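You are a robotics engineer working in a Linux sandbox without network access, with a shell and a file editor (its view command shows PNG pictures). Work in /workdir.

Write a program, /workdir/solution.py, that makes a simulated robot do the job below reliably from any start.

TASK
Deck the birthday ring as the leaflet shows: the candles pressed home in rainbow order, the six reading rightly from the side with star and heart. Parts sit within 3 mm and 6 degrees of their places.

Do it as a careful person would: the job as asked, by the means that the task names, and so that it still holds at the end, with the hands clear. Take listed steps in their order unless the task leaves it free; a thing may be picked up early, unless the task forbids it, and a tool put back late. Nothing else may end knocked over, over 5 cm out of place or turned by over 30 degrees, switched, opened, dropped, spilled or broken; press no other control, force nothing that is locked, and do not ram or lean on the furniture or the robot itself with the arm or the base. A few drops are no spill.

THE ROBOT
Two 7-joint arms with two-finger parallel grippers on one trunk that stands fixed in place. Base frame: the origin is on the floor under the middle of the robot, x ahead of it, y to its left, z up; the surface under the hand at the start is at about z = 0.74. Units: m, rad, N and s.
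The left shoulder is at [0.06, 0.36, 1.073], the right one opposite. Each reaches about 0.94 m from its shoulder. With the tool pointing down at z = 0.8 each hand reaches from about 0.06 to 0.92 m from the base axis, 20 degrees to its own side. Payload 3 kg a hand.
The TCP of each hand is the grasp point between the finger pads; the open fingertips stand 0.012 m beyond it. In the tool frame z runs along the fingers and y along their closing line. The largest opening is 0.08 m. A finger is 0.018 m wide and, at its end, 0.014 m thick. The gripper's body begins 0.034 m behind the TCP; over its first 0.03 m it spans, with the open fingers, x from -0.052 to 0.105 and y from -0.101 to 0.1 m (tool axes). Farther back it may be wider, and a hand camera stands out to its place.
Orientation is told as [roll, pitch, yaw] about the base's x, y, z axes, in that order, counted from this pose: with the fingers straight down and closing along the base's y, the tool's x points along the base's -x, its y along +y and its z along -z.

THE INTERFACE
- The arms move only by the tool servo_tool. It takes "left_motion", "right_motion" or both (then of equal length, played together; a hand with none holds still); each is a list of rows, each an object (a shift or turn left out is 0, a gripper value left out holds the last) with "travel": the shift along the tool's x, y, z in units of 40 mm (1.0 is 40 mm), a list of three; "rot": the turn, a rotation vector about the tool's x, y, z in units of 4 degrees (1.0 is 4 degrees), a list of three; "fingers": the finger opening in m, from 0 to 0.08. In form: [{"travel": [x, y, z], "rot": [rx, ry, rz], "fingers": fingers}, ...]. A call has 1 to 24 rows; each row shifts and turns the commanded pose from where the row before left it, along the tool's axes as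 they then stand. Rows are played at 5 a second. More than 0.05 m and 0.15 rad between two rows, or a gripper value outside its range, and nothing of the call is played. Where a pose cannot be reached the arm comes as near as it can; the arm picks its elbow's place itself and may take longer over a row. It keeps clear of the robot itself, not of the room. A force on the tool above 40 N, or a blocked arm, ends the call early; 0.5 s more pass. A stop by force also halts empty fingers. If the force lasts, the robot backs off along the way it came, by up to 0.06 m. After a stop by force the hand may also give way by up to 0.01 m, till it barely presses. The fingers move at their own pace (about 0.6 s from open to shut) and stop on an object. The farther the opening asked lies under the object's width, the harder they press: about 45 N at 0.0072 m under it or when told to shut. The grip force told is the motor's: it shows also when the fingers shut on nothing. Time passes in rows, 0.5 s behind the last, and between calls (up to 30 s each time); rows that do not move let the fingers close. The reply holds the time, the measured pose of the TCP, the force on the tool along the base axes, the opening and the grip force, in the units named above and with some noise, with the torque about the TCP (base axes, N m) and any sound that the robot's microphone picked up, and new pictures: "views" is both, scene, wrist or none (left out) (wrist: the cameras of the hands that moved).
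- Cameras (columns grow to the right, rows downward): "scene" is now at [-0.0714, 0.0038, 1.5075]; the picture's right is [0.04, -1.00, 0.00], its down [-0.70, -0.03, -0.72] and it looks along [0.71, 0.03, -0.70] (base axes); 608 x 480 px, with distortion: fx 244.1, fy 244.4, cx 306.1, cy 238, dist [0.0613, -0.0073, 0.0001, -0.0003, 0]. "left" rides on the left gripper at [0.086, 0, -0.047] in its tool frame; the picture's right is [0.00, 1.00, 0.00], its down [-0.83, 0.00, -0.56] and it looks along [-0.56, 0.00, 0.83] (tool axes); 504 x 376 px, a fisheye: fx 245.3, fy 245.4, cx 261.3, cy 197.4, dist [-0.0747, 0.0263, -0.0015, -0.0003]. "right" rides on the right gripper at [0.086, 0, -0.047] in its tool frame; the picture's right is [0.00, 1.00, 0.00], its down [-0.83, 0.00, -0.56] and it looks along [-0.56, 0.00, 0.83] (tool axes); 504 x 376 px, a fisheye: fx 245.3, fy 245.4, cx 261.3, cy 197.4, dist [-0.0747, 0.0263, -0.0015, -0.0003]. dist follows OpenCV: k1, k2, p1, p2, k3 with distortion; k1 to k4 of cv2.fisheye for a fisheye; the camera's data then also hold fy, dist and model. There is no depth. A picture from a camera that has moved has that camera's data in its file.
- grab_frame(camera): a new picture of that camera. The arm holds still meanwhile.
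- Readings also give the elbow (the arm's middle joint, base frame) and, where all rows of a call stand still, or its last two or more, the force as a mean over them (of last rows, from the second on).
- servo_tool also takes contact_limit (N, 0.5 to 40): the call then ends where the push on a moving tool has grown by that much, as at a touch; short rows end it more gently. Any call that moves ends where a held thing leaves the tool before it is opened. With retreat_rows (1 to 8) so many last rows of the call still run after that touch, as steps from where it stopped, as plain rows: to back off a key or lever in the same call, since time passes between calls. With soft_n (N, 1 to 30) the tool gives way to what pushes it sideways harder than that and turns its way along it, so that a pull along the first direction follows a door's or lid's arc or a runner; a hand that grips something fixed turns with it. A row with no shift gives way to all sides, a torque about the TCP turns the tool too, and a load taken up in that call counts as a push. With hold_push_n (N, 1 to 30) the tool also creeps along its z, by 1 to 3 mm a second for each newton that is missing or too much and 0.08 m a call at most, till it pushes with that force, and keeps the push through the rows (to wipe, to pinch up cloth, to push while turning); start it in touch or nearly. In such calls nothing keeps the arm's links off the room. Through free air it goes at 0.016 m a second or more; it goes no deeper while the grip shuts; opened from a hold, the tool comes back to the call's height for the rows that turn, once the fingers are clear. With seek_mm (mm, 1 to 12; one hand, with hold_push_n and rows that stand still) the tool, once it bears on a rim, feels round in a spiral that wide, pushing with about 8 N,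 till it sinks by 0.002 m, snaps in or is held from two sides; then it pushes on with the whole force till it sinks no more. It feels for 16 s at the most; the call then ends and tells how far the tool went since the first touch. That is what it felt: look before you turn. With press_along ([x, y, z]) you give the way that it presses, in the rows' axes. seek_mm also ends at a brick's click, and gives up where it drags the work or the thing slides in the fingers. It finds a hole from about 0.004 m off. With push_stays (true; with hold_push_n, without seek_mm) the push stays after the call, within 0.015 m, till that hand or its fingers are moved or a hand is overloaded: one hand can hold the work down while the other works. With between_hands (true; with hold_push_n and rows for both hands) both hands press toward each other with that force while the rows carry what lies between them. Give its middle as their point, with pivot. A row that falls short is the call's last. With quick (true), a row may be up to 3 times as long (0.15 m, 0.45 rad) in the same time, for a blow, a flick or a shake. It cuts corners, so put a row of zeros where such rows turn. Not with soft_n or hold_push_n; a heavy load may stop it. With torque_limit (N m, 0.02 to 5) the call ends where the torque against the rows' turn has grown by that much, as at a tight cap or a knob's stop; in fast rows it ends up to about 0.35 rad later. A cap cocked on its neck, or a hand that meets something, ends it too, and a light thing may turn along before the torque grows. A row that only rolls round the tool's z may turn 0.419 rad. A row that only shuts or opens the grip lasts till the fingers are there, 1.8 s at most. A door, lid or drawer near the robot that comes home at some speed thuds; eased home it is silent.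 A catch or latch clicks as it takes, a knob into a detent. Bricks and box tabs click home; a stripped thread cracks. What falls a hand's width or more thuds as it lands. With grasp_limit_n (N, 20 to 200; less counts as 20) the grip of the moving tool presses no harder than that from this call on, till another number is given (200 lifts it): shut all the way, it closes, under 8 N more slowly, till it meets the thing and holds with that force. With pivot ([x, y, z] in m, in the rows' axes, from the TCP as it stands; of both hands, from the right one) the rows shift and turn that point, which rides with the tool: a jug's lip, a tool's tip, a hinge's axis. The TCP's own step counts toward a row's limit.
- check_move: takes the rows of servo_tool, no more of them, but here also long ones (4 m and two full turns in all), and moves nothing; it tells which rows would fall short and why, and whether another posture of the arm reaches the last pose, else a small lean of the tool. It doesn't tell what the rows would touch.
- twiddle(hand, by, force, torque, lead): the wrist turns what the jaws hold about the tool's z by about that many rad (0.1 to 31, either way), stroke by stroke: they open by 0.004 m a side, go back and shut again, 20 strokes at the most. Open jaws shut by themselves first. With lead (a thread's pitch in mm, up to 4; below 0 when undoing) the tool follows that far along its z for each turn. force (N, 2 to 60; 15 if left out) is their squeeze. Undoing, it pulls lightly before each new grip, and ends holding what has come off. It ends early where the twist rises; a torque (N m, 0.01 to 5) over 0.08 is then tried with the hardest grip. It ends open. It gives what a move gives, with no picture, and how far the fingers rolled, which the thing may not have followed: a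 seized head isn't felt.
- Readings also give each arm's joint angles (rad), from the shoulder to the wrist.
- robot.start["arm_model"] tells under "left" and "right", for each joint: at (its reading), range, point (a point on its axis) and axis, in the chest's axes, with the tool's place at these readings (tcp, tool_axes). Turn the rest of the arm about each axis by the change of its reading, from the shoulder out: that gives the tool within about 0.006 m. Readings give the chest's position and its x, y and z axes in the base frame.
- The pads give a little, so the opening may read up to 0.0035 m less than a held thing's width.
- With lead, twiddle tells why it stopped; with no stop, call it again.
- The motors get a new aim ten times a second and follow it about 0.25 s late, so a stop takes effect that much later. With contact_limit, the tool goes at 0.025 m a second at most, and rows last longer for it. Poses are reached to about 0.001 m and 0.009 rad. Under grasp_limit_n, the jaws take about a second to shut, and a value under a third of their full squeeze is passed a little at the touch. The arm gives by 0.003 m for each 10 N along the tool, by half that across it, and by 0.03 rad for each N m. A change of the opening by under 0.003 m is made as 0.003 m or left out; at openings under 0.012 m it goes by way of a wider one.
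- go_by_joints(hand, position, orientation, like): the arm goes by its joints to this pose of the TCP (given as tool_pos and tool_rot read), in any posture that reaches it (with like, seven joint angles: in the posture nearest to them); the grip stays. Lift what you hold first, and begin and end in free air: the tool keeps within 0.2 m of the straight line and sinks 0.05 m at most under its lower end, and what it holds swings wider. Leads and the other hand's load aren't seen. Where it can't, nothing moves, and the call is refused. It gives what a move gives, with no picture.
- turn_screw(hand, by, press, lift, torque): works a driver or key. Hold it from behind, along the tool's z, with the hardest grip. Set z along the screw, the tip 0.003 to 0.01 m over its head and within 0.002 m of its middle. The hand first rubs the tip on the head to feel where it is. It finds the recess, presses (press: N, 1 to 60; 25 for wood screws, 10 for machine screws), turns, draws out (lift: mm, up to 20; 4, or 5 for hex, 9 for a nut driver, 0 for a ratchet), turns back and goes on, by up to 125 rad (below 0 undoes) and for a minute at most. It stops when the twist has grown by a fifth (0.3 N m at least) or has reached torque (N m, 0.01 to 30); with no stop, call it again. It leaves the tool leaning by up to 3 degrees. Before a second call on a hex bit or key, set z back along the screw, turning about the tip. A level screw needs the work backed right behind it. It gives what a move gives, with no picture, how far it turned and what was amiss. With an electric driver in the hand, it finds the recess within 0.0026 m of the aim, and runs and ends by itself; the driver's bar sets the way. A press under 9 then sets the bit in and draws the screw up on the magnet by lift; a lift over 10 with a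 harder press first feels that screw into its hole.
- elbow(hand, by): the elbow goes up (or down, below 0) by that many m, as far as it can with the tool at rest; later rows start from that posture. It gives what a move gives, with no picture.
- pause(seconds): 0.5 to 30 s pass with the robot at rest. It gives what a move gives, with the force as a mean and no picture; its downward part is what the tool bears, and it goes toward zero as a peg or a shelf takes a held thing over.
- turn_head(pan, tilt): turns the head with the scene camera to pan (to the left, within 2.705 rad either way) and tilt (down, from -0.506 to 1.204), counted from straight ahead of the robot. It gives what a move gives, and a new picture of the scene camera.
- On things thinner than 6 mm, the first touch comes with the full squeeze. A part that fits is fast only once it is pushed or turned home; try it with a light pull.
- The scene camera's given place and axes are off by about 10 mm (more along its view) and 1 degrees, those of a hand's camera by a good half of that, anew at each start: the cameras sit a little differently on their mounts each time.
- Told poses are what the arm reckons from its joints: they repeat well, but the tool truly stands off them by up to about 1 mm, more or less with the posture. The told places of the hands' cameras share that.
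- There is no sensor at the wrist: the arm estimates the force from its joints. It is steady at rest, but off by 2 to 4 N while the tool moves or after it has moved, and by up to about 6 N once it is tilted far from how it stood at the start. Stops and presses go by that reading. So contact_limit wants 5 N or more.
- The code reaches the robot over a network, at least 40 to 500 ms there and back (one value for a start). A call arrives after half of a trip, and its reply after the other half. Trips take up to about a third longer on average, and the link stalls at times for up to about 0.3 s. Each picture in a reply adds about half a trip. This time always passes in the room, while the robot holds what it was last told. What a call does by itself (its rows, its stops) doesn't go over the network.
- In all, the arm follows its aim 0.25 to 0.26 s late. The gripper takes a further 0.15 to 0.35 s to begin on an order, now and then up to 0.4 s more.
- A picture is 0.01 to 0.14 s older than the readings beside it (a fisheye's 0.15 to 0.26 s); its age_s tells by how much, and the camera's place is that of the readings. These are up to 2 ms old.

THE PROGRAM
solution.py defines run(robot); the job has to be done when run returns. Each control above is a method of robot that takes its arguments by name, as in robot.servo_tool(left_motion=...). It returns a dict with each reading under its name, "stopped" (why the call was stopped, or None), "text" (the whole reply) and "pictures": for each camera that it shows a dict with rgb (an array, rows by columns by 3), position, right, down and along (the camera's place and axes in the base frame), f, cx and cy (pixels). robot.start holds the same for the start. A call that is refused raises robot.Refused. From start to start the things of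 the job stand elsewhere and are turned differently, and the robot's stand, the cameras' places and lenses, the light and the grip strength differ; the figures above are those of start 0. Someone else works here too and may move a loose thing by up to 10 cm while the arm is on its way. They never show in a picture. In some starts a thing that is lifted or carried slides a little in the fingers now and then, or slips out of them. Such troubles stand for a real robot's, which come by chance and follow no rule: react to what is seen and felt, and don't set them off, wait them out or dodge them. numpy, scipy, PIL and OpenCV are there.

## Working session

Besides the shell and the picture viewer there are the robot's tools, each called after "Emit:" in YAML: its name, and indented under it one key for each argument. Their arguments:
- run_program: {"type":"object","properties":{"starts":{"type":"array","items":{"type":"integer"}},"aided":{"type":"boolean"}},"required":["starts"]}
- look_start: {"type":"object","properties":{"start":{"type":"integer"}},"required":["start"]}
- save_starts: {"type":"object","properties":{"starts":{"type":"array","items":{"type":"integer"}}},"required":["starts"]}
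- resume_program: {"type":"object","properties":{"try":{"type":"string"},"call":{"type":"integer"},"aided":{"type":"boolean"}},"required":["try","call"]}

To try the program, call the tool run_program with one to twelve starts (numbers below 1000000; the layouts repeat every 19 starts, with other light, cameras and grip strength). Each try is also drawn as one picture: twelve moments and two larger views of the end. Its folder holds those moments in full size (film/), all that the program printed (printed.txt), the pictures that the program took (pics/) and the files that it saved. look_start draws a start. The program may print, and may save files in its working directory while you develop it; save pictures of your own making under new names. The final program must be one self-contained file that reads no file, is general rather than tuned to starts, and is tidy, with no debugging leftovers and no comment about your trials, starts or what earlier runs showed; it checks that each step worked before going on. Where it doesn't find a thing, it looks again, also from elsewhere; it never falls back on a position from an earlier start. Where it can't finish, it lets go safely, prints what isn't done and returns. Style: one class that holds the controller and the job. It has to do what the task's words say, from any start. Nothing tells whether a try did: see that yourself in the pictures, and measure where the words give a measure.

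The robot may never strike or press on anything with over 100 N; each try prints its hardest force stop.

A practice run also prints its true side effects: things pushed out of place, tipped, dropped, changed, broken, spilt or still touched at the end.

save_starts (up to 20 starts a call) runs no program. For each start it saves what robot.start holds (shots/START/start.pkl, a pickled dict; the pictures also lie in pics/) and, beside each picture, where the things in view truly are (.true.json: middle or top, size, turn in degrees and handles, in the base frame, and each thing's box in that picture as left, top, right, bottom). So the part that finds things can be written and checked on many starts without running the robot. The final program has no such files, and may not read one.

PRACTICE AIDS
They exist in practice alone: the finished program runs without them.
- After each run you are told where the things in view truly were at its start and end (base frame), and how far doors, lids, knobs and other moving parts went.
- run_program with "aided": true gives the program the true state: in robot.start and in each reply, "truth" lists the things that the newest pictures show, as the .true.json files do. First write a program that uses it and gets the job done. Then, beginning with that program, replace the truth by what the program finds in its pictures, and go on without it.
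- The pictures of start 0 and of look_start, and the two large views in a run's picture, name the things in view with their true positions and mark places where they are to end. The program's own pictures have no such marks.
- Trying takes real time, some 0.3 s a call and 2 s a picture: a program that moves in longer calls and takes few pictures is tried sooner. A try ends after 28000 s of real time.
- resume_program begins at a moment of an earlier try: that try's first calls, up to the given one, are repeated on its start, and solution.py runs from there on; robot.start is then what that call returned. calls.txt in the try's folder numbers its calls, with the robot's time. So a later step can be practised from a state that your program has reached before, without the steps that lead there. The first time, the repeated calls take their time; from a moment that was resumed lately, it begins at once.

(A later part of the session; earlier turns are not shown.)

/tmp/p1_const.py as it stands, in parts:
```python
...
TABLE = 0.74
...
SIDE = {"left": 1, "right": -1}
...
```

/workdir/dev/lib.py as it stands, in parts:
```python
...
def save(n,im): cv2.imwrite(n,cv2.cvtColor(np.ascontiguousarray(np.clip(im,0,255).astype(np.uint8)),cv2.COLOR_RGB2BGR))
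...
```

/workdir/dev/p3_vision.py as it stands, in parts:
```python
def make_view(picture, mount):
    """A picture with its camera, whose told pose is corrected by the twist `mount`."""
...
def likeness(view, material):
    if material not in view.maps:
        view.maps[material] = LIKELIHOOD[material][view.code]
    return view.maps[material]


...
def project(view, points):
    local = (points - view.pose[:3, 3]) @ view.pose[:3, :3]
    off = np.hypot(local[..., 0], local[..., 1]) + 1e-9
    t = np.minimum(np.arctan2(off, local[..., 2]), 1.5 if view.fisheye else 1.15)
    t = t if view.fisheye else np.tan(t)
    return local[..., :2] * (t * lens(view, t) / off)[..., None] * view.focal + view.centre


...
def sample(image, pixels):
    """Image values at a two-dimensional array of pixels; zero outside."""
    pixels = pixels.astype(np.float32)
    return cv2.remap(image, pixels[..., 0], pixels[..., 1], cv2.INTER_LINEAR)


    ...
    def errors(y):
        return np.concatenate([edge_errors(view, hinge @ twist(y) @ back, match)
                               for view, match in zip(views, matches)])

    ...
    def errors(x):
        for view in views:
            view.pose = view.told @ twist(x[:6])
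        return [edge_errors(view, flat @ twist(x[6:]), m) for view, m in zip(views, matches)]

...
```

Emit:
run_program:
  starts: [1001,1002,1003,1004,1005,1006,1007,1008,1009,1010]

```text
start 1001: the program ran to its end; ended at 390 s after 223 calls; force stops 0; side effects: none; picture: runs/024_start1001/film.png
truly, at the start (base frame, m): birthday ring middle [0.65, 0.002, 0.753], turned -97.0 degrees; number six middle [0.718, 0.332, 0.801], turned -40.0 degrees; wooden star middle [0.686, 0.293, 0.785], turned -40.0 degrees; wooden heart middle [0.75, 0.371, 0.783], turned -40.0 degrees; birthday candle middle [0.67, -0.262, 0.797], turned -84.0 degrees; birthday candle middle [0.616, -0.318, 0.797], turned -84.0 degrees; birthday candle middle [0.606, -0.219, 0.797], turned -84.0 degrees; birthday candle middle [0.676, -0.312, 0.797], turned -84.0 degrees; birthday candle middle [0.611, -0.268, 0.797], turned -84.0 degrees; birthday candle middle [0.665, -0.212, 0.797], turned -84.0 degrees; candle block middle [0.641, -0.265, 0.754], turned -84.0 degrees; figure holder middle [0.718, 0.332, 0.753], turned -130.0 degrees; leaflet middle [0.961, 0.096, 0.873], turned -86.0 degrees
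truly, at the end (base frame, m): birthday ring middle [0.65, 0.002, 0.753], turned -97.0 degrees; number six middle [0.749, -0.01, 0.801], turned -97.0 degrees; wooden star middle [0.561, 0.047, 0.785], turned -97.0 degrees; wooden heart middle [0.553, -0.022, 0.783], turned -97.0 degrees; birthday candle middle [0.61, 0.093, 0.798], turned -91.0 degrees; birthday candle middle [0.679, 0.097, 0.798], turned -75.0 degrees; birthday candle middle [0.734, 0.057, 0.798], turned -136.0 degrees; birthday candle middle [0.719, -0.071, 0.798], turned 44.0 degrees; birthday candle middle [0.656, -0.098, 0.798], turned -77.0 degrees; birthday candle middle [0.591, -0.079, 0.798], turned -91.0 degrees
The ring is decked.
cpu 14 s

start 1002: the program ran to its end; ended at 411 s after 229 calls; force stops 0; side effects: none; picture: runs/024_start1002/film.png
truly, at the start (base frame, m): birthday ring middle [0.648, 0.018, 0.753], turned 159.0 degrees; number six middle [0.797, 0.318, 0.801], turned 35.0 degrees; wooden star middle [0.826, 0.277, 0.785], turned 35.0 degrees; wooden heart middle [0.769, 0.359, 0.783], turned 35.0 degrees; birthday candle middle [0.733, -0.266, 0.797], turned -96.0 degrees; birthday candle middle [0.668, -0.31, 0.797], turned -96.0 degrees; birthday candle middle [0.678, -0.21, 0.797], turned -96.0 degrees; birthday candle middle [0.728, -0.316, 0.797], turned -96.0 degrees; birthday candle middle [0.673, -0.26, 0.797], turned -96.0 degrees; birthday candle middle [0.738, -0.216, 0.797], turned -96.0 degrees; candle block middle [0.703, -0.263, 0.754], turned -96.0 degrees; figure holder middle [0.797, 0.318, 0.753], turned -55.0 degrees; leaflet middle [0.936, -0.005, 0.873], turned -89.0 degrees
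truly, at the end (base frame, m): birthday ring middle [0.647, 0.017, 0.753], turned 159.0 degrees; number six middle [0.61, -0.075, 0.801], turned 159.0 degrees; wooden star middle [0.713, 0.092, 0.785], turned -21.0 degrees; wooden heart middle [0.648, 0.118, 0.783], turned -21.0 degrees; birthday candle middle [0.745, 0.032, 0.798], turned -73.0 degrees; birthday candle middle [0.732, -0.035, 0.798], turned 0.0 degrees; birthday candle middle [0.679, -0.077, 0.798], turned -72.0 degrees; birthday candle middle [0.559, -0.031, 0.798], turned -133.0 degrees; birthday candle middle [0.549, 0.037, 0.798], turned -87.0 degrees; birthday candle middle [0.584, 0.095, 0.798], turned -117.0 degrees
The ring is decked.
cpu 15 s

start 1003: the program ran to its end; ended at 385 s after 227 calls; force stops 0; side effects: none; picture: runs/024_start1003/film.png
truly, at the start (base frame, m): birthday ring middle [0.643, 0.002, 0.753], turned -162.0 degrees; number six middle [0.726, 0.337, 0.801], turned -12.0 degrees; wooden star middle [0.715, 0.288, 0.785], turned -12.0 degrees; wooden heart middle [0.737, 0.386, 0.783], turned -12.0 degrees; birthday candle middle [0.773, -0.256, 0.797], turned -68.0 degrees; birthday candle middle [0.736, -0.325, 0.797], turned -68.0 degrees; birthday candle middle [0.698, -0.233, 0.797], turned -68.0 degrees; birthday candle middle [0.792, -0.302, 0.797], turned -68.0 degrees; birthday candle middle [0.717, -0.279, 0.797], turned -68.0 degrees; birthday candle middle [0.754, -0.21, 0.797], turned -68.0 degrees; figure holder middle [0.726, 0.337, 0.753], turned -102.0 degrees; candle block middle [0.745, -0.268, 0.754], turned -68.0 degrees; leaflet middle [0.946, 0.079, 0.873], turned -96.0 degrees
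truly, at the end (base frame, m): birthday ring middle [0.643, 0.002, 0.753], turned -162.0 degrees; number six middle [0.674, -0.093, 0.801], turned -162.0 degrees; wooden star middle [0.646, 0.102, 0.785], turned 18.0 degrees; wooden heart middle [0.582, 0.08, 0.783], turned 18.0 degrees; birthday candle middle [0.71, 0.077, 0.798], turned -64.0 degrees; birthday candle middle [0.742, 0.017, 0.798], turned -34.0 degrees; birthday candle middle [0.728, -0.05, 0.798], turned 41.0 degrees; birthday candle middle [0.606, -0.091, 0.798], turned -19.0 degrees; birthday candle middle [0.555, -0.045, 0.798], turned -35.0 degrees; birthday candle middle [0.545, 0.023, 0.798], turned -20.0 degrees
The ring is decked.
cpu 14 s

start 1004: the program ran to its end; ended at 423 s after 221 calls; force stops 0; side effects: none; picture: runs/024_start1004/film.png
truly, at the start (base frame, m): birthday ring middle [0.673, 0.076, 0.753], turned -167.0 degrees; number six middle [0.6, 0.364, 0.801], turned -28.0 degrees; wooden star middle [0.577, 0.32, 0.785], turned -28.0 degrees; wooden heart middle [0.624, 0.408, 0.783], turned -28.0 degrees; birthday candle middle [0.787, -0.204, 0.797], turned -119.0 degrees; birthday candle middle [0.71, -0.219, 0.797], turned -119.0 degrees; birthday candle middle [0.758, -0.131, 0.797], turned -119.0 degrees; birthday candle middle [0.762, -0.248, 0.797], turned -119.0 degrees; birthday candle middle [0.734, -0.175, 0.797], turned -119.0 degrees; birthday candle middle [0.811, -0.16, 0.797], turned -119.0 degrees; candle block middle [0.76, -0.189, 0.754], turned -119.0 degrees; figure holder middle [0.601, 0.364, 0.753], turned -118.0 degrees
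truly, at the end (base frame, m): birthday ring middle [0.673, 0.075, 0.753], turned -167.0 degrees; number six middle [0.695, -0.022, 0.801], turned -168.0 degrees; wooden star middle [0.686, 0.175, 0.785], turned 13.0 degrees; wooden heart middle [0.619, 0.16, 0.783], turned 12.0 degrees; birthday candle middle [0.747, 0.143, 0.798], turned -106.0 degrees; birthday candle middle [0.773, 0.08, 0.798], turned -107.0 degrees; birthday candle middle [0.753, 0.015, 0.798], turned -77.0 degrees; birthday candle middle [0.627, -0.013, 0.798], turned -107.0 degrees; birthday candle middle [0.581, 0.037, 0.798], turned -92.0 degrees; birthday candle middle [0.578, 0.105, 0.798], turned -92.0 degrees; figure holder middle [0.6, 0.363, 0.753], turned -118.0 degrees
The ring is decked.
cpu 14 s

start 1005: the program ran to its end; ended at 422 s after 227 calls; force stops 0; side effects: none; picture: runs/024_start1005/film.png
truly, at the start (base frame, m): birthday ring middle [0.601, -0.065, 0.753], turned -106.0 degrees; number six middle [0.678, 0.225, 0.801], turned -29.0 degrees; wooden star middle [0.654, 0.182, 0.785], turned -29.0 degrees; wooden heart middle [0.703, 0.269, 0.783], turned -29.0 degrees; birthday candle middle [0.66, -0.394, 0.797], turned -116.0 degrees; birthday candle middle [0.584, -0.412, 0.797], turned -116.0 degrees; birthday candle middle [0.628, -0.323, 0.797], turned -116.0 degrees; birthday candle middle [0.638, -0.439, 0.797], turned -116.0 degrees; birthday candle middle [0.606, -0.368, 0.797], turned -116.0 degrees; birthday candle middle [0.682, -0.349, 0.797], turned -116.0 degrees; candle block middle [0.633, -0.381, 0.754], turned -116.0 degrees
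truly, at the end (base frame, m): birthday ring middle [0.601, -0.065, 0.753], turned -106.0 degrees; number six middle [0.697, -0.092, 0.801], turned -105.0 degrees; wooden star middle [0.52, -0.007, 0.785], turned -106.0 degrees; wooden heart middle [0.502, -0.073, 0.783], turned -105.0 degrees; birthday candle middle [0.577, 0.031, 0.798], turned -118.0 degrees; birthday candle middle [0.645, 0.025, 0.798], turned -117.0 degrees; birthday candle middle [0.692, -0.024, 0.798], turned 16.0 degrees; birthday candle middle [0.658, -0.148, 0.798], turned -43.0 degrees; birthday candle middle [0.592, -0.165, 0.798], turned -87.0 degrees; birthday candle middle [0.53, -0.135, 0.798], turned -103.0 degrees; card game middle [0.34, 0.8, 0.749], turned 4.0 degrees; raisin box middle [0.48, 0.82, 0.749], turned -10.0 degrees; candle block middle [0.633, -0.381, 0.754], turned -116.0 degrees
The ring is decked.
cpu 14 s

start 1006: the program ran to its end; ended at 391 s after 227 calls; force stops 0; side effects: none; picture: runs/024_start1006/film.png
truly, at the start (base frame, m): birthday ring middle [0.631, 0.065, 0.753], turned 124.0 degrees; number six middle [0.694, 0.362, 0.801], turned 23.0 degrees; wooden star middle [0.714, 0.316, 0.785], turned 23.0 degrees; wooden heart middle [0.674, 0.408, 0.783], turned 23.0 degrees; birthday candle middle [0.815, -0.204, 0.797], turned -87.0 degrees; birthday candle middle [0.758, -0.257, 0.797], turned -87.0 degrees; birthday candle middle [0.752, -0.157, 0.797], turned -87.0 degrees; birthday candle middle [0.818, -0.254, 0.797], turned -87.0 degrees; birthday candle middle [0.755, -0.207, 0.797], turned -87.0 degrees; birthday candle middle [0.812, -0.154, 0.797], turned -87.0 degrees; figure holder middle [0.694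, 0.362, 0.753], turned -67.0 degrees; candle block middle [0.785, -0.205, 0.754], turned -87.0 degrees; leaflet middle [0.945, 0.133, 0.873], turned -92.0 degrees
truly, at the end (base frame, m): birthday ring middle [0.631, 0.065, 0.753], turned 124.0 degrees; number six middle [0.548, 0.01, 0.801], turned 124.0 degrees; wooden star middle [0.728, 0.089, 0.785], turned -56.0 degrees; wooden heart middle [0.689, 0.146, 0.783], turned -56.0 degrees; birthday candle middle [0.721, 0.021, 0.798], turned -7.0 degrees; birthday candle middle [0.671, -0.026, 0.798], turned -37.0 degrees; birthday candle middle [0.603, -0.031, 0.798], turned -114.0 degrees; birthday candle middle [0.531, 0.076, 0.798], turned -70.0 degrees; birthday candle middle [0.562, 0.137, 0.798], turned -115.0 degrees; birthday candle middle [0.624, 0.165, 0.798], turned -129.0 degrees
The ring is decked.
cpu 14 s

start 1007: the program ran to its end; ended at 439 s after 234 calls; force stops 0; side effects: none; picture: runs/024_start1007/film.png
truly, at the start (base frame, m): birthday ring middle [0.744, 0.133, 0.753], turned -171.0 degrees; number six middle [0.791, 0.413, 0.801], turned -3.0 degrees; wooden star middle [0.788, 0.363, 0.785], turned -3.0 degrees; wooden heart middle [0.794, 0.463, 0.783], turned -3.0 degrees; birthday candle middle [0.734, -0.168, 0.797], turned -86.0 degrees; birthday candle middle [0.677, -0.221, 0.797], turned -86.0 degrees; birthday candle middle [0.671, -0.122, 0.797], turned -86.0 degrees; birthday candle middle [0.737, -0.218, 0.797], turned -86.0 degrees; birthday candle middle [0.674, -0.172, 0.797], turned -86.0 degrees; birthday candle middle [0.731, -0.118, 0.797], turned -86.0 degrees; card game middle [0.44, 1.0, 0.749], turned 4.0 degrees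; candle block middle [0.704, -0.17, 0.754], turned -86.0 degrees; raisin box middle [0.58, 1.02, 0.749], turned -10.0 degrees
truly, at the end (base frame, m): birthday ring middle [0.744, 0.133, 0.753], turned -171.0 degrees; number six middle [0.759, 0.034, 0.801], turned -171.0 degrees; wooden star middle [0.762, 0.231, 0.785], turned 8.0 degrees; wooden heart middle [0.695, 0.22, 0.783], turned 9.0 degrees; birthday candle middle [0.821, 0.196, 0.798], turned -109.0 degrees; birthday candle middle [0.844, 0.131, 0.798], turned -48.0 degrees; birthday candle middle [0.819, 0.067, 0.798], turned -64.0 degrees; birthday candle middle [0.692, 0.047, 0.798], turned -108.0 degrees; birthday candle middle [0.649, 0.1, 0.798], turned -60.0 degrees; birthday candle middle [0.65, 0.169, 0.798], turned -61.0 degrees
The ring is decked.
cpu 15 s

start 1008: the program ran to its end; ended at 431 s after 248 calls; force stops 0; side effects: none; picture: runs/024_start1008/film.png
truly, at the start (base frame, m): birthday ring middle [0.739, 0.126, 0.753], turned -13.0 degrees; number six middle [0.737, 0.388, 0.801], turned -21.0 degrees; wooden star middle [0.719, 0.341, 0.785], turned -21.0 degrees; wooden heart middle [0.755, 0.434, 0.783], turned -21.0 degrees; birthday candle middle [0.727, -0.171, 0.797], turned -124.0 degrees; birthday candle middle [0.649, -0.178, 0.797], turned -124.0 degrees; birthday candle middle [0.705, -0.095, 0.797], turned -124.0 degrees; birthday candle middle [0.699, -0.212, 0.797], turned -124.0 degrees; birthday candle middle [0.677, -0.137, 0.797], turned -124.0 degrees; birthday candle middle [0.755, -0.129, 0.797], turned -124.0 degrees; candle block middle [0.702, -0.154, 0.754], turned -124.0 degrees; figure holder middle [0.737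, 0.388, 0.753], turned -111.0 degrees
truly, at the end (base frame, m): birthday ring middle [0.738, 0.126, 0.753], turned -13.0 degrees; number six middle [0.761, 0.223, 0.801], turned -13.0 degrees; wooden star middle [0.684, 0.042, 0.785], turned -13.0 degrees; wooden heart middle [0.75, 0.027, 0.783], turned -13.0 degrees; birthday candle middle [0.643, 0.097, 0.798], turned -106.0 degrees; birthday candle middle [0.646, 0.165, 0.798], turned -106.0 degrees; birthday candle middle [0.693, 0.215, 0.798], turned -62.0 degrees; birthday candle middle [0.818, 0.186, 0.798], turned -138.0 degrees; birthday candle middle [0.838, 0.121, 0.798], turned -76.0 degrees; birthday candle middle [0.812, 0.058, 0.798], turned -139.0 degrees
The ring is decked.
cpu 17 s

start 1009: the program ran to its end; ended at 402 s after 228 calls; force stops 0; side effects: none; picture: runs/024_start1009/film.png
truly, at the start (base frame, m): birthday ring middle [0.56, 0.1, 0.753], turned -98.0 degrees; number six middle [0.641, 0.389, 0.801], turned -26.0 degrees; wooden star middle [0.62, 0.344, 0.785], turned -26.0 degrees; wooden heart middle [0.663, 0.434, 0.783], turned -26.0 degrees; birthday candle middle [0.609, -0.171, 0.797], turned -72.0 degrees; birthday candle middle [0.567, -0.237, 0.797], turned -72.0 degrees; birthday candle middle [0.536, -0.142, 0.797], turned -72.0 degrees; birthday candle middle [0.624, -0.219, 0.797], turned -72.0 degrees; birthday candle middle [0.552, -0.19, 0.797], turned -72.0 degrees; birthday candle middle [0.593, -0.124, 0.797], turned -72.0 degrees; candle block middle [0.58, -0.18, 0.754], turned -72.0 degrees; figure holder middle [0.641, 0.389, 0.753], turned -116.0 degrees
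truly, at the end (base frame, m): birthday ring middle [0.56, 0.1, 0.753], turned -98.0 degrees; number six middle [0.658, 0.086, 0.801], turned -98.0 degrees; wooden star middle [0.471, 0.147, 0.785], turned -98.0 degrees; wooden heart middle [0.462, 0.08, 0.783], turned -98.0 degrees; birthday candle middle [0.522, 0.193, 0.798], turned -50.0 degrees; birthday candle middle [0.591, 0.195, 0.798], turned -95.0 degrees; birthday candle middle [0.645, 0.153, 0.798], turned -140.0 degrees; birthday candle middle [0.626, 0.026, 0.798], turned -37.0 degrees; birthday candle middle [0.563, 0.0, 0.798], turned -81.0 degrees; birthday candle middle [0.498, 0.022, 0.798], turned -35.0 degrees; figure holder middle [0.641, 0.389, 0.753], turned -116.0 degrees
The ring is decked.
cpu 15 s

start 1010: the program ran to its end; ended at 465 s after 242 calls; force stops 0; side effects: none; picture: runs/024_start1010/film.png
truly, at the start (base frame, m): birthday ring middle [0.551, -0.005, 0.753], turned 92.0 degrees; number six middle [0.547, 0.25, 0.801], turned -24.0 degrees; wooden star middle [0.527, 0.204, 0.785], turned -24.0 degrees; wooden heart middle [0.566, 0.296, 0.783], turned -24.0 degrees; birthday candle middle [0.636, -0.327, 0.797], turned -111.0 degrees; birthday candle middle [0.561, -0.351, 0.797], turned -111.0 degrees; birthday candle middle [0.598, -0.258, 0.797], turned -111.0 degrees; birthday candle middle [0.617, -0.373, 0.797], turned -111.0 degrees; birthday candle middle [0.58, -0.305, 0.797], turned -111.0 degrees; birthday candle middle [0.654, -0.28, 0.797], turned -111.0 degrees; candle block middle [0.608, -0.316, 0.754], turned -111.0 degrees; figure holder middle [0.547, 0.25, 0.753], turned -114.0 degrees; leaflet middle [0.859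, -0.056, 0.873], turned -87.0 degrees
truly, at the end (base frame, m): birthday ring middle [0.551, -0.005, 0.753], turned 92.0 degrees; number six middle [0.452, -0.009, 0.801], turned 92.0 degrees; wooden star middle [0.646, -0.037, 0.785], turned -88.0 degrees; wooden heart middle [0.644, 0.032, 0.783], turned -88.0 degrees; birthday candle middle [0.604, -0.09, 0.798], turned -35.0 degrees; birthday candle middle [0.537, -0.104, 0.798], turned -80.0 degrees; birthday candle middle [0.477, -0.072, 0.798], turned -65.0 degrees; birthday candle middle [0.473, 0.056, 0.798], turned -141.0 degrees; birthday candle middle [0.531, 0.092, 0.798], turned -124.0 degrees; birthday candle middle [0.598, 0.083, 0.798], turned -95.0 degrees; card game middle [0.34, 0.85, 0.749], turned 4.0 degrees
! transfer green t132
The ring is decked.
cpu 16 s
```

```bash
cd /workdir && ls runs/024_start1010 runs/024_start1010/film | head -40; python3 dev/summ.py '024*'
cat > dev/check.py <<'E'
"""Reads lines 'start | ring x y yaw | six x y z yaw | star .. | heart .. | 6 x candle x y z' and prints errors."""
import sys, numpy as np
A=dict(six=90,star=250,heart=290,red=210,orange=170,yellow=130,green=50,blue=10,purple=330)
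Z=dict(six=801,star=785,heart=783)
for l in sys.stdin:
    if not l.strip(): continue
    f=[[float(x) for x in p.split()] for p in l.split('|')]; x,y,yaw=f[1]; e=[];t=[]
    for (n,a),p in zip(A.items(),f[2:]):
        b=np.radians(a+yaw); e.append(np.linalg.norm([p[0]-x-100*np.cos(b),p[1]-y-100*np.sin(b),p[2]-Z.get(n,798)]))
        if n in Z: m=360 if n=='six' else 180; t.append(abs((p[3]-yaw+m/2)%m-m/2))
    print(int(f[0][0]),len(e),'parts, worst %.1f mm, %.0f deg'%(max(e),max(t)))
E
python3 dev/check.py <<'E'
1001|650 2 -97|749 -10 801 -97|561 47 785 -97|553 -22 783 -97|610 93 798|679 97 798|734 57 798|719 -71 798|656 -98 798|591 -79 798
1002|647 17 159|610 -75 801 159|713 92 785 -21|648 118 783 -21|745 32 798|732 -35 798|679 -77 798|559 -31 798|549 37 798|584 95 798
1003|643 2 -162|674 -93 801 -162|646 102 785 18|582 80 783 18|710 77 798|742 17 798|728 -50 798|606 -91 798|555 -45 798|545 23 798
1004|673 75 -167|695 -22 801 -168|686 175 785 13|619 160 783 12|747 143 798|773 80 798|753 15 798|627 -13 798|581 37 798|578 105 798
1005|601 -65 -106|697 -92 801 -105|520 -7 785 -106|502 -73 783 -105|577 31 798|645 25 798|692 -24 798|658 -148 798|592 -165 798|530 -135 798
1006|631 65 124|548 10 801 124|728 89 785 -56|689 146 783 -56|721 21 798|671 -26 798|603 -31 798|531 76 798|562 137 798|624 165 798
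1007|744 133 -171|759 34 801 -171|762 231 785 8|695 220 783 9|821 196 798|844 131 798|819 67 798|692 47 798|649 100 798|650 169 798
1008|738 126 -13|761 223 801 -13|684 42 785 -13|750 27 783 -13|643 97 798|646 165 798|693 215 798|818 186 798|838 121 798|812 58 798
1009|560 100 -98|658 86 801 -98|471 147 785 -98|462 80 783 -98|522 193 798|591 195 798|645 153 798|626 26 798|563 0 798|498 22 798
1010|551 -5 92|452 -9 801 92|646 -37 785 -88|644 32 783 -88|604 -90 798|537 -104 798|477 -72 798|473 56 798|531 92 798|598 83 798
E
```

```text
runs/024_start1010:
calls.txt
film
film.png
log.pkl
pics
printed.txt
solution.py
trace.txt

runs/024_start1010/film:
00_0s.png
01_17s.png
02_43s.png
03_70s.png
04_95s.png
05_123s.png
06_160s.png
07_204s.png
08_257s.png
09_318s.png
10_392s.png
11_465s.png
024_start1001 six:l1 gre:r1* yel:l1* blu:r1* ora:r1* pur:r1* red:r1* hea:l1 sta:l1
024_start1002 six:l1 gre:r1* yel:r1* blu:r1* ora:r1* pur:r1* red:r1* sta:l1 hea:l1
024_start1003 six:l1 gre:r1* yel:r1* blu:r1* ora:r1* pur:r1* red:r1* hea:l1 sta:l1
024_start1004 six:l1 gre:r1* yel:r1* ora:r1* blu:r1* red:r1* pur:r1* hea:l1 sta:l1
024_start1005 six:l1 gre:r1* yel:r1* blu:r1* ora:r1* pur:r1* red:r1* hea:l1 sta:l1
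024_start1006 six:l1 gre:r1* yel:r1* blu:r1* ora:r1* pur:r1* red:r1* hea:l1 sta:l1
024_start1007 six:l1 gre:r1* yel:l1* ora:l1* blu:r1* red:l1* pur:r1* hea:l1 sta:l2
024_start1008 six:l1 gre:r1>red gre:l1* yel:l1* blu:l1* ora:r1* pur:r1* red:r1* hea:l1 sta:l1
024_start1009 six:l1 gre:r1* yel:l1* blu:r1* ora:l1* pur:l1* red:l1* hea:l1 sta:l1
024_start1010 six:r1 gre:r0DROPB! gre:r1* yel:r1* blu:r1* ora:r1* pur:r1* red:r1* hea:l1 sta:l1
1001 9 parts, worst 1.6 mm, 0 deg
1002 9 parts, worst 1.8 mm, 0 deg
1003 9 parts, worst 1.1 mm, 0 deg
1004 9 parts, worst 1.3 mm, 1 deg
1005 9 parts, worst 1.6 mm, 1 deg
1006 9 parts, worst 0.9 mm, 0 deg
1007 9 parts, worst 1.1 mm, 1 deg
1008 9 parts, worst 0.9 mm, 0 deg
1009 9 parts, worst 1.0 mm, 0 deg
1010 9 parts, worst 1.1 mm, 0 deg
```

View /workdir/runs/024_start1009/film.png

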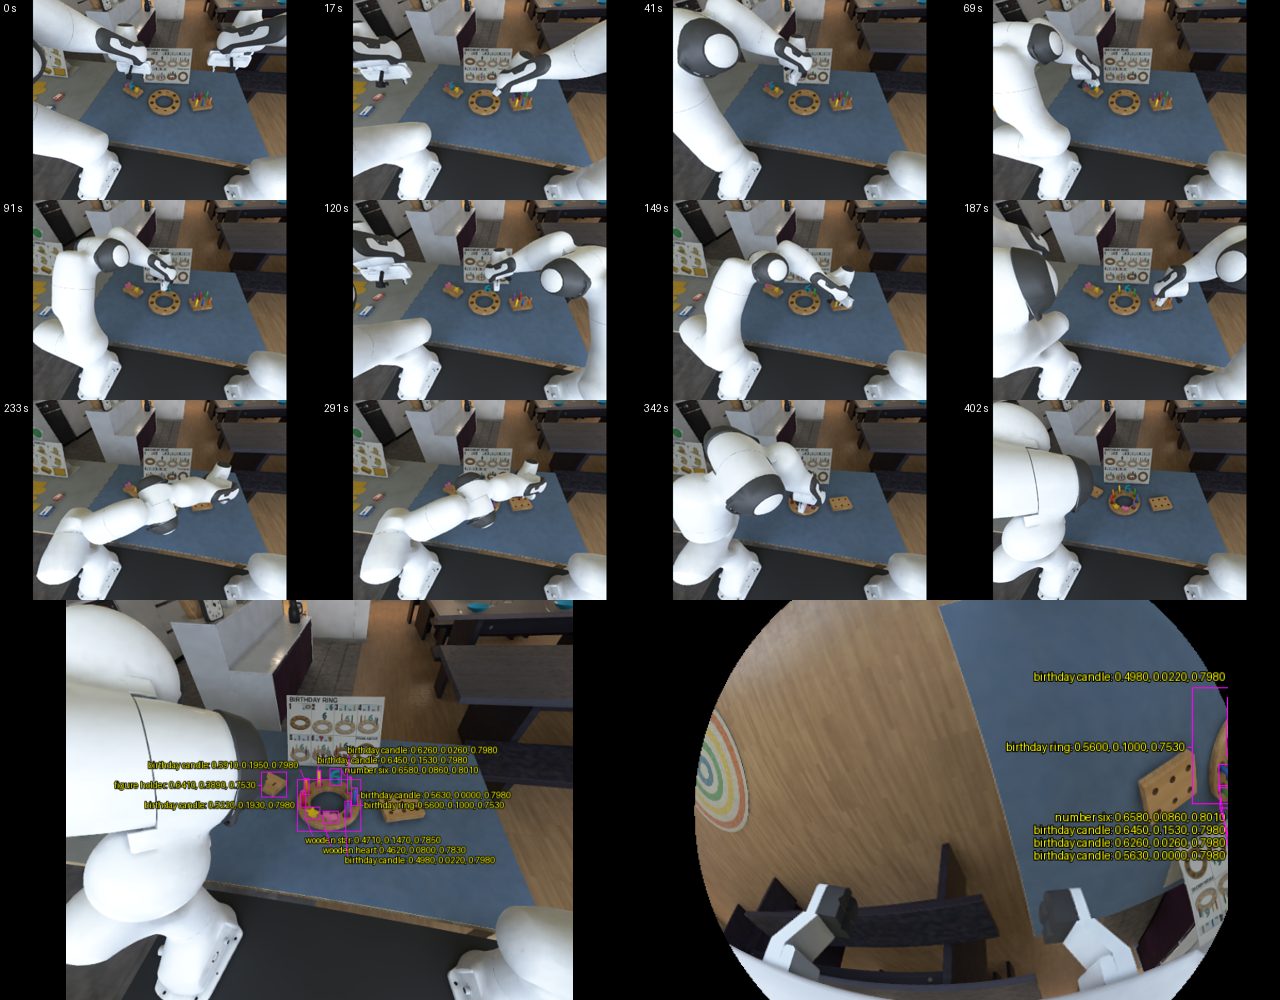

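```bash
cd /workdir && cat > /tmp/elb.py <<'E'
import pickle,glob,numpy as np
for d in sorted(glob.glob('runs/02[2-4]_*')):
    L=pickle.load(open(d+'/log.pkl','rb'))
    o=[]
    for h in('left','right'):
        E=np.array([e['reply'][h+'_elbow'] for e in L]); i=E[:,2].argmin()
        o.append('%s min z %s t%.0f ymin %.2f'%(h[0],np.round(E[i],2),L[i]['reply']['clock'],np.abs(E[:,1]).min()))
    print(d[5:],*o)
E
python3 /tmp/elb.py
```

```text
022_start12 l min z [-0.21  0.18  1.05] t454 ymin 0.06 r min z [ 0.37 -0.43  1.14] t542 ymin 0.08
022_start13 l min z [-0.23  0.2   1.05] t1391 ymin 0.03 r min z [ 0.34 -0.2   1.14] t843 ymin 0.20
022_start14 l min z [0.36 0.32 1.2 ] t481 ymin 0.22 r min z [ 0.33 -0.22  1.18] t446 ymin 0.18
022_start15 l min z [0.32 0.18 1.13] t965 ymin 0.06 r min z [ 0.16 -0.06  1.13] t754 ymin 0.06
022_start16 l min z [0.38 0.45 1.08] t482 ymin 0.15 r min z [ 0.26 -0.1   1.1 ] t679 ymin 0.07
022_start17 l min z [-0.23  0.22  1.05] t1033 ymin 0.04 r min z [-0.24 -0.25  1.05] t1092 ymin 0.05
023_start2 l min z [0.2  0.07 1.14] t310 ymin 0.07 r min z [ 0.27 -0.2   1.26] t157 ymin 0.18
023_start4 l min z [0.32 0.17 1.15] t785 ymin 0.12 r min z [ 0.34 -0.21  1.14] t563 ymin 0.18
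023_start7 l min z [0.36 0.24 1.13] t150 ymin 0.17 r min z [ 0.38 -0.37  1.16] t174 ymin 0.18
024_start1001 l min z [0.3  0.16 1.17] t146 ymin 0.16 r min z [ 0.31 -0.2   1.19] t233 ymin 0.20
024_start1002 l min z [0.35 0.27 1.19] t337 ymin 0.18 r min z [ 0.33 -0.22  1.19] t305 ymin 0.18
024_start1003 l min z [0.33 0.2  1.17] t90 ymin 0.20 r min z [ 0.32 -0.2   1.18] t288 ymin 0.20
024_start1004 l min z [0.34 0.22 1.18] t101 ymin 0.22 r min z [ 0.32 -0.17  1.14] t285 ymin 0.17
024_start1005 l min z [0.32 0.18 1.17] t96 ymin 0.17 r min z [ 0.33 -0.27  1.23] t173 ymin 0.23
024_start1006 l min z [0.34 0.28 1.21] t376 ymin 0.24 r min z [ 0.36 -0.29  1.17] t245 ymin 0.15
024_start1007 l min z [0.34 0.2  1.07] t283 ymin 0.18 r min z [ 0.27 -0.14  1.18] t336 ymin 0.14
024_start1008 l min z [0.33 0.2  1.16] t182 ymin 0.19 r min z [ 0.34 -0.2   1.12] t301 ymin 0.15
024_start1009 l min z [0.2  0.07 1.14] t231 ymin 0.07 r min z [ 0.28 -0.21  1.26] t122 ymin 0.20
024_start1010 l min z [0.3  0.2  1.23] t447 ymin 0.20 r min z [ 0.29 -0.14  1.15] t84 ymin 0.14
```

Emit:
save_starts:
  starts: [2000,2001,2002,2003,2004,2005,2006,2007,2008,2009,2010,2011,2012,2013,2014,2015,2016,2017,2018,2019]

```text
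shots/2000: start.pkl, pics/000_scene.true.json, pics/000_right.true.json, pics/000_left.true.json
shots/2001: start.pkl, pics/000_scene.true.json, pics/000_right.true.json, pics/000_left.true.json
shots/2002: start.pkl, pics/000_scene.true.json, pics/000_right.true.json, pics/000_left.true.json
shots/2003: start.pkl, pics/000_scene.true.json, pics/000_right.true.json, pics/000_left.true.json
shots/2004: start.pkl, pics/000_scene.true.json, pics/000_right.true.json, pics/000_left.true.json
shots/2005: start.pkl, pics/000_scene.true.json, pics/000_right.true.json, pics/000_left.true.json
shots/2006: start.pkl, pics/000_scene.true.json, pics/000_right.true.json, pics/000_left.true.json
shots/2007: start.pkl, pics/000_scene.true.json, pics/000_right.true.json, pics/000_left.true.json
shots/2008: start.pkl, pics/000_scene.true.json, pics/000_right.true.json, pics/000_left.true.json
shots/2009: start.pkl, pics/000_scene.true.json, pics/000_right.true.json, pics/000_left.true.json
shots/2010: start.pkl, pics/000_scene.true.json, pics/000_right.true.json, pics/000_left.true.json
shots/2011: start.pkl, pics/000_scene.true.json, pics/000_right.true.json, pics/000_left.true.json
shots/2012: start.pkl, pics/000_scene.true.json, pics/000_right.true.json, pics/000_left.true.json
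shots/2013: start.pkl, pics/000_scene.true.json, pics/000_right.true.json, pics/000_left.true.json
shots/2014: start.pkl, pics/000_scene.true.json, pics/000_right.true.json, pics/000_left.true.json
shots/2015: start.pkl, pics/000_scene.true.json, pics/000_right.true.json, pics/000_left.true.json
shots/2016: start.pkl, pics/000_scene.true.json, pics/000_right.true.json, pics/000_left.true.json
shots/2017: start.pkl, pics/000_scene.true.json, pics/000_right.true.json, pics/000_left.true.json
shots/2018: start.pkl, pics/000_scene.true.json, pics/000_right.true.json, pics/000_left.true.json
shots/2019: start.pkl, pics/000_scene.true.json, pics/000_right.true.json, pics/000_left.true.json
```

Emit:
save_starts:
  starts: [2020,2021,2022,2023,2024,2025,2026,2027,2028,2029,2030,2031,2032,2033,2034,2035,2036,2037,2038,2039]

```text
shots/2020: start.pkl, pics/000_scene.true.json, pics/000_right.true.json, pics/000_left.true.json
shots/2021: start.pkl, pics/000_scene.true.json, pics/000_right.true.json, pics/000_left.true.json
shots/2022: start.pkl, pics/000_scene.true.json, pics/000_right.true.json, pics/000_left.true.json
shots/2023: start.pkl, pics/000_scene.true.json, pics/000_right.true.json, pics/000_left.true.json
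shots/2024: start.pkl, pics/000_scene.true.json, pics/000_right.true.json, pics/000_left.true.json
shots/2025: start.pkl, pics/000_scene.true.json, pics/000_right.true.json, pics/000_left.true.json
shots/2026: start.pkl, pics/000_scene.true.json, pics/000_right.true.json, pics/000_left.true.json
shots/2027: start.pkl, pics/000_scene.true.json, pics/000_right.true.json, pics/000_left.true.json
shots/2028: start.pkl, pics/000_scene.true.json, pics/000_right.true.json, pics/000_left.true.json
shots/2029: start.pkl, pics/000_scene.true.json, pics/000_right.true.json, pics/000_left.true.json
shots/2030: start.pkl, pics/000_scene.true.json, pics/000_right.true.json, pics/000_left.true.json
shots/2031: start.pkl, pics/000_scene.true.json, pics/000_right.true.json, pics/000_left.true.json
shots/2032: start.pkl, pics/000_scene.true.json, pics/000_right.true.json, pics/000_left.true.json
shots/2033: start.pkl, pics/000_scene.true.json, pics/000_right.true.json, pics/000_left.true.json
shots/2034: start.pkl, pics/000_scene.true.json, pics/000_right.true.json, pics/000_left.true.json
shots/2035: start.pkl, pics/000_scene.true.json, pics/000_right.true.json, pics/000_left.true.json
shots/2036: start.pkl, pics/000_scene.true.json, pics/000_right.true.json, pics/000_left.true.json
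shots/2037: start.pkl, pics/000_scene.true.json, pics/000_right.true.json, pics/000_left.true.json
shots/2038: start.pkl, pics/000_scene.true.json, pics/000_right.true.json, pics/000_left.true.json
shots/2039: start.pkl, pics/000_scene.true.json, pics/000_right.true.json, pics/000_left.true.json
```

Emit:
save_starts:
  starts: [2040,2041,2042,2043,2044,2045,2046,2047,2048,2049,2050,2051,2052,2053,2054,2055,2056,2057,2058,2059]

```text
shots/2040: start.pkl, pics/000_scene.true.json, pics/000_right.true.json, pics/000_left.true.json
shots/2041: start.pkl, pics/000_scene.true.json, pics/000_right.true.json, pics/000_left.true.json
shots/2042: start.pkl, pics/000_scene.true.json, pics/000_right.true.json, pics/000_left.true.json
shots/2043: start.pkl, pics/000_scene.true.json, pics/000_right.true.json, pics/000_left.true.json
shots/2044: start.pkl, pics/000_scene.true.json, pics/000_right.true.json, pics/000_left.true.json
shots/2045: start.pkl, pics/000_scene.true.json, pics/000_right.true.json, pics/000_left.true.json
shots/2046: start.pkl, pics/000_scene.true.json, pics/000_right.true.json, pics/000_left.true.json
shots/2047: start.pkl, pics/000_scene.true.json, pics/000_right.true.json, pics/000_left.true.json
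shots/2048: start.pkl, pics/000_scene.true.json, pics/000_right.true.json, pics/000_left.true.json
shots/2049: start.pkl, pics/000_scene.true.json, pics/000_right.true.json, pics/000_left.true.json
shots/2050: start.pkl, pics/000_scene.true.json, pics/000_right.true.json, pics/000_left.true.json
shots/2051: start.pkl, pics/000_scene.true.json, pics/000_right.true.json, pics/000_left.true.json
shots/2052: start.pkl, pics/000_scene.true.json, pics/000_right.true.json, pics/000_left.true.json
shots/2053: start.pkl, pics/000_scene.true.json, pics/000_right.true.json, pics/000_left.true.json
shots/2054: start.pkl, pics/000_scene.true.json, pics/000_right.true.json, pics/000_left.true.json
shots/2055: start.pkl, pics/000_scene.true.json, pics/000_right.true.json, pics/000_left.true.json
shots/2056: start.pkl, pics/000_scene.true.json, pics/000_right.true.json, pics/000_left.true.json
shots/2057: start.pkl, pics/000_scene.true.json, pics/000_right.true.json, pics/000_left.true.json
shots/2058: start.pkl, pics/000_scene.true.json, pics/000_right.true.json, pics/000_left.true.json
shots/2059: start.pkl, pics/000_scene.true.json, pics/000_right.true.json, pics/000_left.true.json
```

Emit:
save_starts:
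  starts: [2060,2061,2062,2063,2064,2065,2066,2067,2068,2069,2070,2071,2072,2073,2074,2075,2076,2077,2078,2079]

```text
shots/2060: start.pkl, pics/000_scene.true.json, pics/000_right.true.json, pics/000_left.true.json
shots/2061: start.pkl, pics/000_scene.true.json, pics/000_right.true.json, pics/000_left.true.json
shots/2062: start.pkl, pics/000_scene.true.json, pics/000_right.true.json, pics/000_left.true.json
shots/2063: start.pkl, pics/000_scene.true.json, pics/000_right.true.json, pics/000_left.true.json
shots/2064: start.pkl, pics/000_scene.true.json, pics/000_right.true.json, pics/000_left.true.json
shots/2065: start.pkl, pics/000_scene.true.json, pics/000_right.true.json, pics/000_left.true.json
shots/2066: start.pkl, pics/000_scene.true.json, pics/000_right.true.json, pics/000_left.true.json
shots/2067: start.pkl, pics/000_scene.true.json, pics/000_right.true.json, pics/000_left.true.json
shots/2068: start.pkl, pics/000_scene.true.json, pics/000_right.true.json, pics/000_left.true.json
shots/2069: start.pkl, pics/000_scene.true.json, pics/000_right.true.json, pics/000_left.true.json
shots/2070: start.pkl, pics/000_scene.true.json, pics/000_right.true.json, pics/000_left.true.json
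shots/2071: start.pkl, pics/000_scene.true.json, pics/000_right.true.json, pics/000_left.true.json
shots/2072: start.pkl, pics/000_scene.true.json, pics/000_right.true.json, pics/000_left.true.json
shots/2073: start.pkl, pics/000_scene.true.json, pics/000_right.true.json, pics/000_left.true.json
shots/2074: start.pkl, pics/000_scene.true.json, pics/000_right.true.json, pics/000_left.true.json
shots/2075: start.pkl, pics/000_scene.true.json, pics/000_right.true.json, pics/000_left.true.json
shots/2076: start.pkl, pics/000_scene.true.json, pics/000_right.true.json, pics/000_left.true.json
shots/2077: start.pkl, pics/000_scene.true.json, pics/000_right.true.json, pics/000_left.true.json
shots/2078: start.pkl, pics/000_scene.true.json, pics/000_right.true.json, pics/000_left.true.json
shots/2079: start.pkl, pics/000_scene.true.json, pics/000_right.true.json, pics/000_left.true.json
```

```bash
cd /workdir && ls shots | wc -l && cat > /tmp/cast.py <<'E'
exec(open('/workdir/dev/lib.py').read())
rows=[]; ims=[]
for s in sorted(int(d.split('/')[-1]) for d in glob.glob('shots/*')):
    st=pickle.load(open(f'shots/{s}/start.pkl','rb')); o=[s]
    for c in('scene','left','right'):
        v=make_view(st['pictures'][c],np.zeros(6))
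        pts=np.array([[x,y,TABLE] for x in np.linspace(.33,.42,6) for y in (np.linspace(-.2,.2,12) if c=='scene' else SIDE[c]*np.linspace(.1,.35,12))])
        px=sample(v.rgb,project(v,pts[None]))[0]; r,g,b=np.median(px,0); t=r+g+b+8
        hp=v.rgb[...,1]-cv2.GaussianBlur(v.rgb[...,1],(0,0),1.5); n=np.median(np.abs(sample(hp,np.round(project(v,pts[None])))))
        o+=[(r-b)/t,(2*g-r-b)/np.sqrt(3)/t,t/3,n]
    rows.append(o)
R=np.array(rows); np.save('/tmp/cast.npy',R)
old=R[R[:,0]<100]; new=R[R[:,0]>100]
np.set_printoptions(precision=3)
for nm,X in(('old',old),('new',new)): print(nm,'\n',X[:,1:].min(0),'\n',np.median(X[:,1:],0),'\n',X[:,1:].max(0))
for k,n in enumerate('sx sy sb sn lx ly lb ln rx ry rb rn'.split()):
    o=R[np.argsort(R[:,k+1])]; print(n,[(int(a[0]),round(a[k+1],3)) for a in o[:3]],[(int(a[0]),round(a[k+1],3)) for a in o[-3:]])
E
python3 /tmp/cast.py | sed 's/np.float64//g'
```

```text
99
old 
 [-0.151 -0.013 84.124  0.44  -0.139 -0.004  2.667  0.    -0.151 -0.007  2.667  0.   ] 
 [-0.137 -0.004 93.96   0.889  0.     0.     2.67   0.216 -0.127  0.    81.676  0.401] 
 [ -0.101   0.003 110.397   2.928   0.      0.015 114.842   0.958   0.      0.002 114.743   1.164]
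new 
 [-0.187 -0.013 76.789  0.386 -0.151 -0.008  2.667  0.    -0.167 -0.017  2.667  0.   ] 
 [-0.128 -0.003 90.43   0.862 -0.112  0.    76.586  0.372 -0.125 -0.002 80.19   0.441] 
 [ -0.067   0.007 112.491   2.173   0.      0.018 129.03    1.459   0.      0.003 113.68    1.746]
sx [(2012, (-0.187)), (2003, (-0.166)), (2033, (-0.159))] [(2019, (-0.093)), (2075, (-0.07)), (2056, (-0.067))]
sy [(2075, (-0.013)), (18, (-0.013)), (2006, (-0.01))] [(2048, (0.005)), (2002, (0.007)), (2056, (0.007))]
sb [(2055, (76.789)), (2062, (78.308)), (2032, (82.466))] [(2061, (108.548)), (1, (110.397)), (2009, (112.491))]
sn [(2060, (0.386)), (2022, (0.424)), (2030, (0.439))] [(2002, (1.821)), (2015, (2.173)), (7, (2.928))]
lx [(2052, (-0.151)), (2009, (-0.14)), (2073, (-0.14))] [(2072, (0.0)), (2062, (0.0)), (2078, (0.0))]
ly [(2040, (-0.008)), (2009, (-0.008)), (2005, (-0.007))] [(2075, (0.009)), (12, (0.015)), (2037, (0.018))]
lb [(1, (2.667)), (2, (2.667)), (3, (2.667))] [(2006, (116.245)), (2007, (125.561)), (2077, (129.03))]
ln [(1, (0.0)), (2, (0.0)), (3, (0.0))] [(2017, (1.351)), (2009, (1.351)), (2002, (1.459))]
rx [(2037, (-0.167)), (2004, (-0.159)), (2048, (-0.154))] [(2073, (0.0)), (2072, (0.0)), (2079, (0.0))]
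ry [(2050, (-0.017)), (2000, (-0.011)), (2032, (-0.01))] [(15, (0.002)), (2045, (0.003)), (2039, (0.003))]
rb [(0, (2.667)), (1, (2.667)), (5, (2.667))] [(2003, (105.618)), (2054, (113.68)), (14, (114.743))]
rn [(0, (0.0)), (1, (0.0)), (5, (0.0))] [(2009, (1.294)), (2077, (1.298)), (2059, (1.746))]
```

```bash
cd /workdir && python3 - <<'E'
s=open('/tmp/cast.py').read()
a=s.index("        pts=");b=s.index("        hp=")
s=s[:a]+'''        pts=np.array([[x,y,TABLE] for x in np.linspace(.33,.8,40) for y in np.linspace(-.45,.45,60)])
        P=project(v,pts[None]); pts=pts[(sample(v.valid,P)[0]>.99)&(sample(likeness(v,'cloth'),P)[0]>.2)]
        px=sample(v.rgb,project(v,pts[None]))[0]; r,g,b=np.median(px,0); t=r+g+b+8
'''+s[b:]
open('/tmp/cast.py','w').write(s)
E
python3 /tmp/cast.py | sed 's/np.float64//g'
```

```text
old 
 [-0.139 -0.008 75.787  0.523 -0.135 -0.009 69.379  0.471 -0.164 -0.038 68.214  0.56 ] 
 [-0.126 -0.    87.248  0.948 -0.12   0.002 87.592  0.86  -0.121 -0.001 78.809  0.806] 
 [ -0.091   0.006 105.235   1.494  -0.092   0.015 108.862   1.613  -0.063   0.004 109.073   1.455]
new 
 [-0.171 -0.01  69.781  0.527 -0.186 -0.006 63.286  0.443 -0.164 -0.015 62.66   0.468] 
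 [-0.119 -0.    83.489  0.863 -0.116  0.001 84.732  0.861 -0.122 -0.002 79.431  0.798] 
 [ -0.059   0.009 104.285   1.821  -0.074   0.012 120.215   1.65   -0.079   0.006 103.318   1.611]
sx [(2012, (-0.171)), (2003, (-0.157)), (2035, (-0.148))] [(2038, (-0.09)), (2019, (-0.083)), (2075, (-0.059))]
sy [(2075, (-0.01)), (18, (-0.008)), (2040, (-0.007))] [(2031, (0.006)), (2039, (0.007)), (2061, (0.009))]
sb [(2055, (69.781)), (2062, (72.64)), (2036, (74.219))] [(16, (102.407)), (2009, (104.285)), (1, (105.235))]
sn [(15, (0.523)), (2065, (0.527)), (2060, (0.532))] [(2008, (1.585)), (2024, (1.741)), (2055, (1.821))]
lx [(2048, (-0.186)), (2052, (-0.143)), (2040, (-0.139))] [(2072, (-0.085)), (2055, (-0.081)), (2016, (-0.074))]
ly [(7, (-0.009)), (2040, (-0.006)), (8, (-0.005))] [(15, (0.01)), (2037, (0.012)), (12, (0.015))]
lb [(2070, (63.286)), (2076, (64.212)), (2074, (65.004))] [(2007, (113.279)), (2078, (117.525)), (2077, (120.215))]
ln [(2014, (0.443)), (2039, (0.453)), (16, (0.471))] [(2044, (1.587)), (6, (1.613)), (2042, (1.65))]
rx [(2037, (-0.164)), (11, (-0.164)), (15, (-0.149))] [(2010, (-0.086)), (2015, (-0.079)), (1, (-0.063))]
ry [(11, (-0.038)), (2050, (-0.015)), (1, (-0.014))] [(2073, (0.005)), (2039, (0.005)), (2045, (0.006))]
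rb [(2007, (62.66)), (2018, (65.482)), (2053, (66.121))] [(2054, (102.674)), (2079, (103.318)), (14, (109.073))]
rn [(2005, (0.468)), (2061, (0.474)), (2071, (0.481))] [(2057, (1.518)), (2059, (1.537)), (2077, (1.611))]
```

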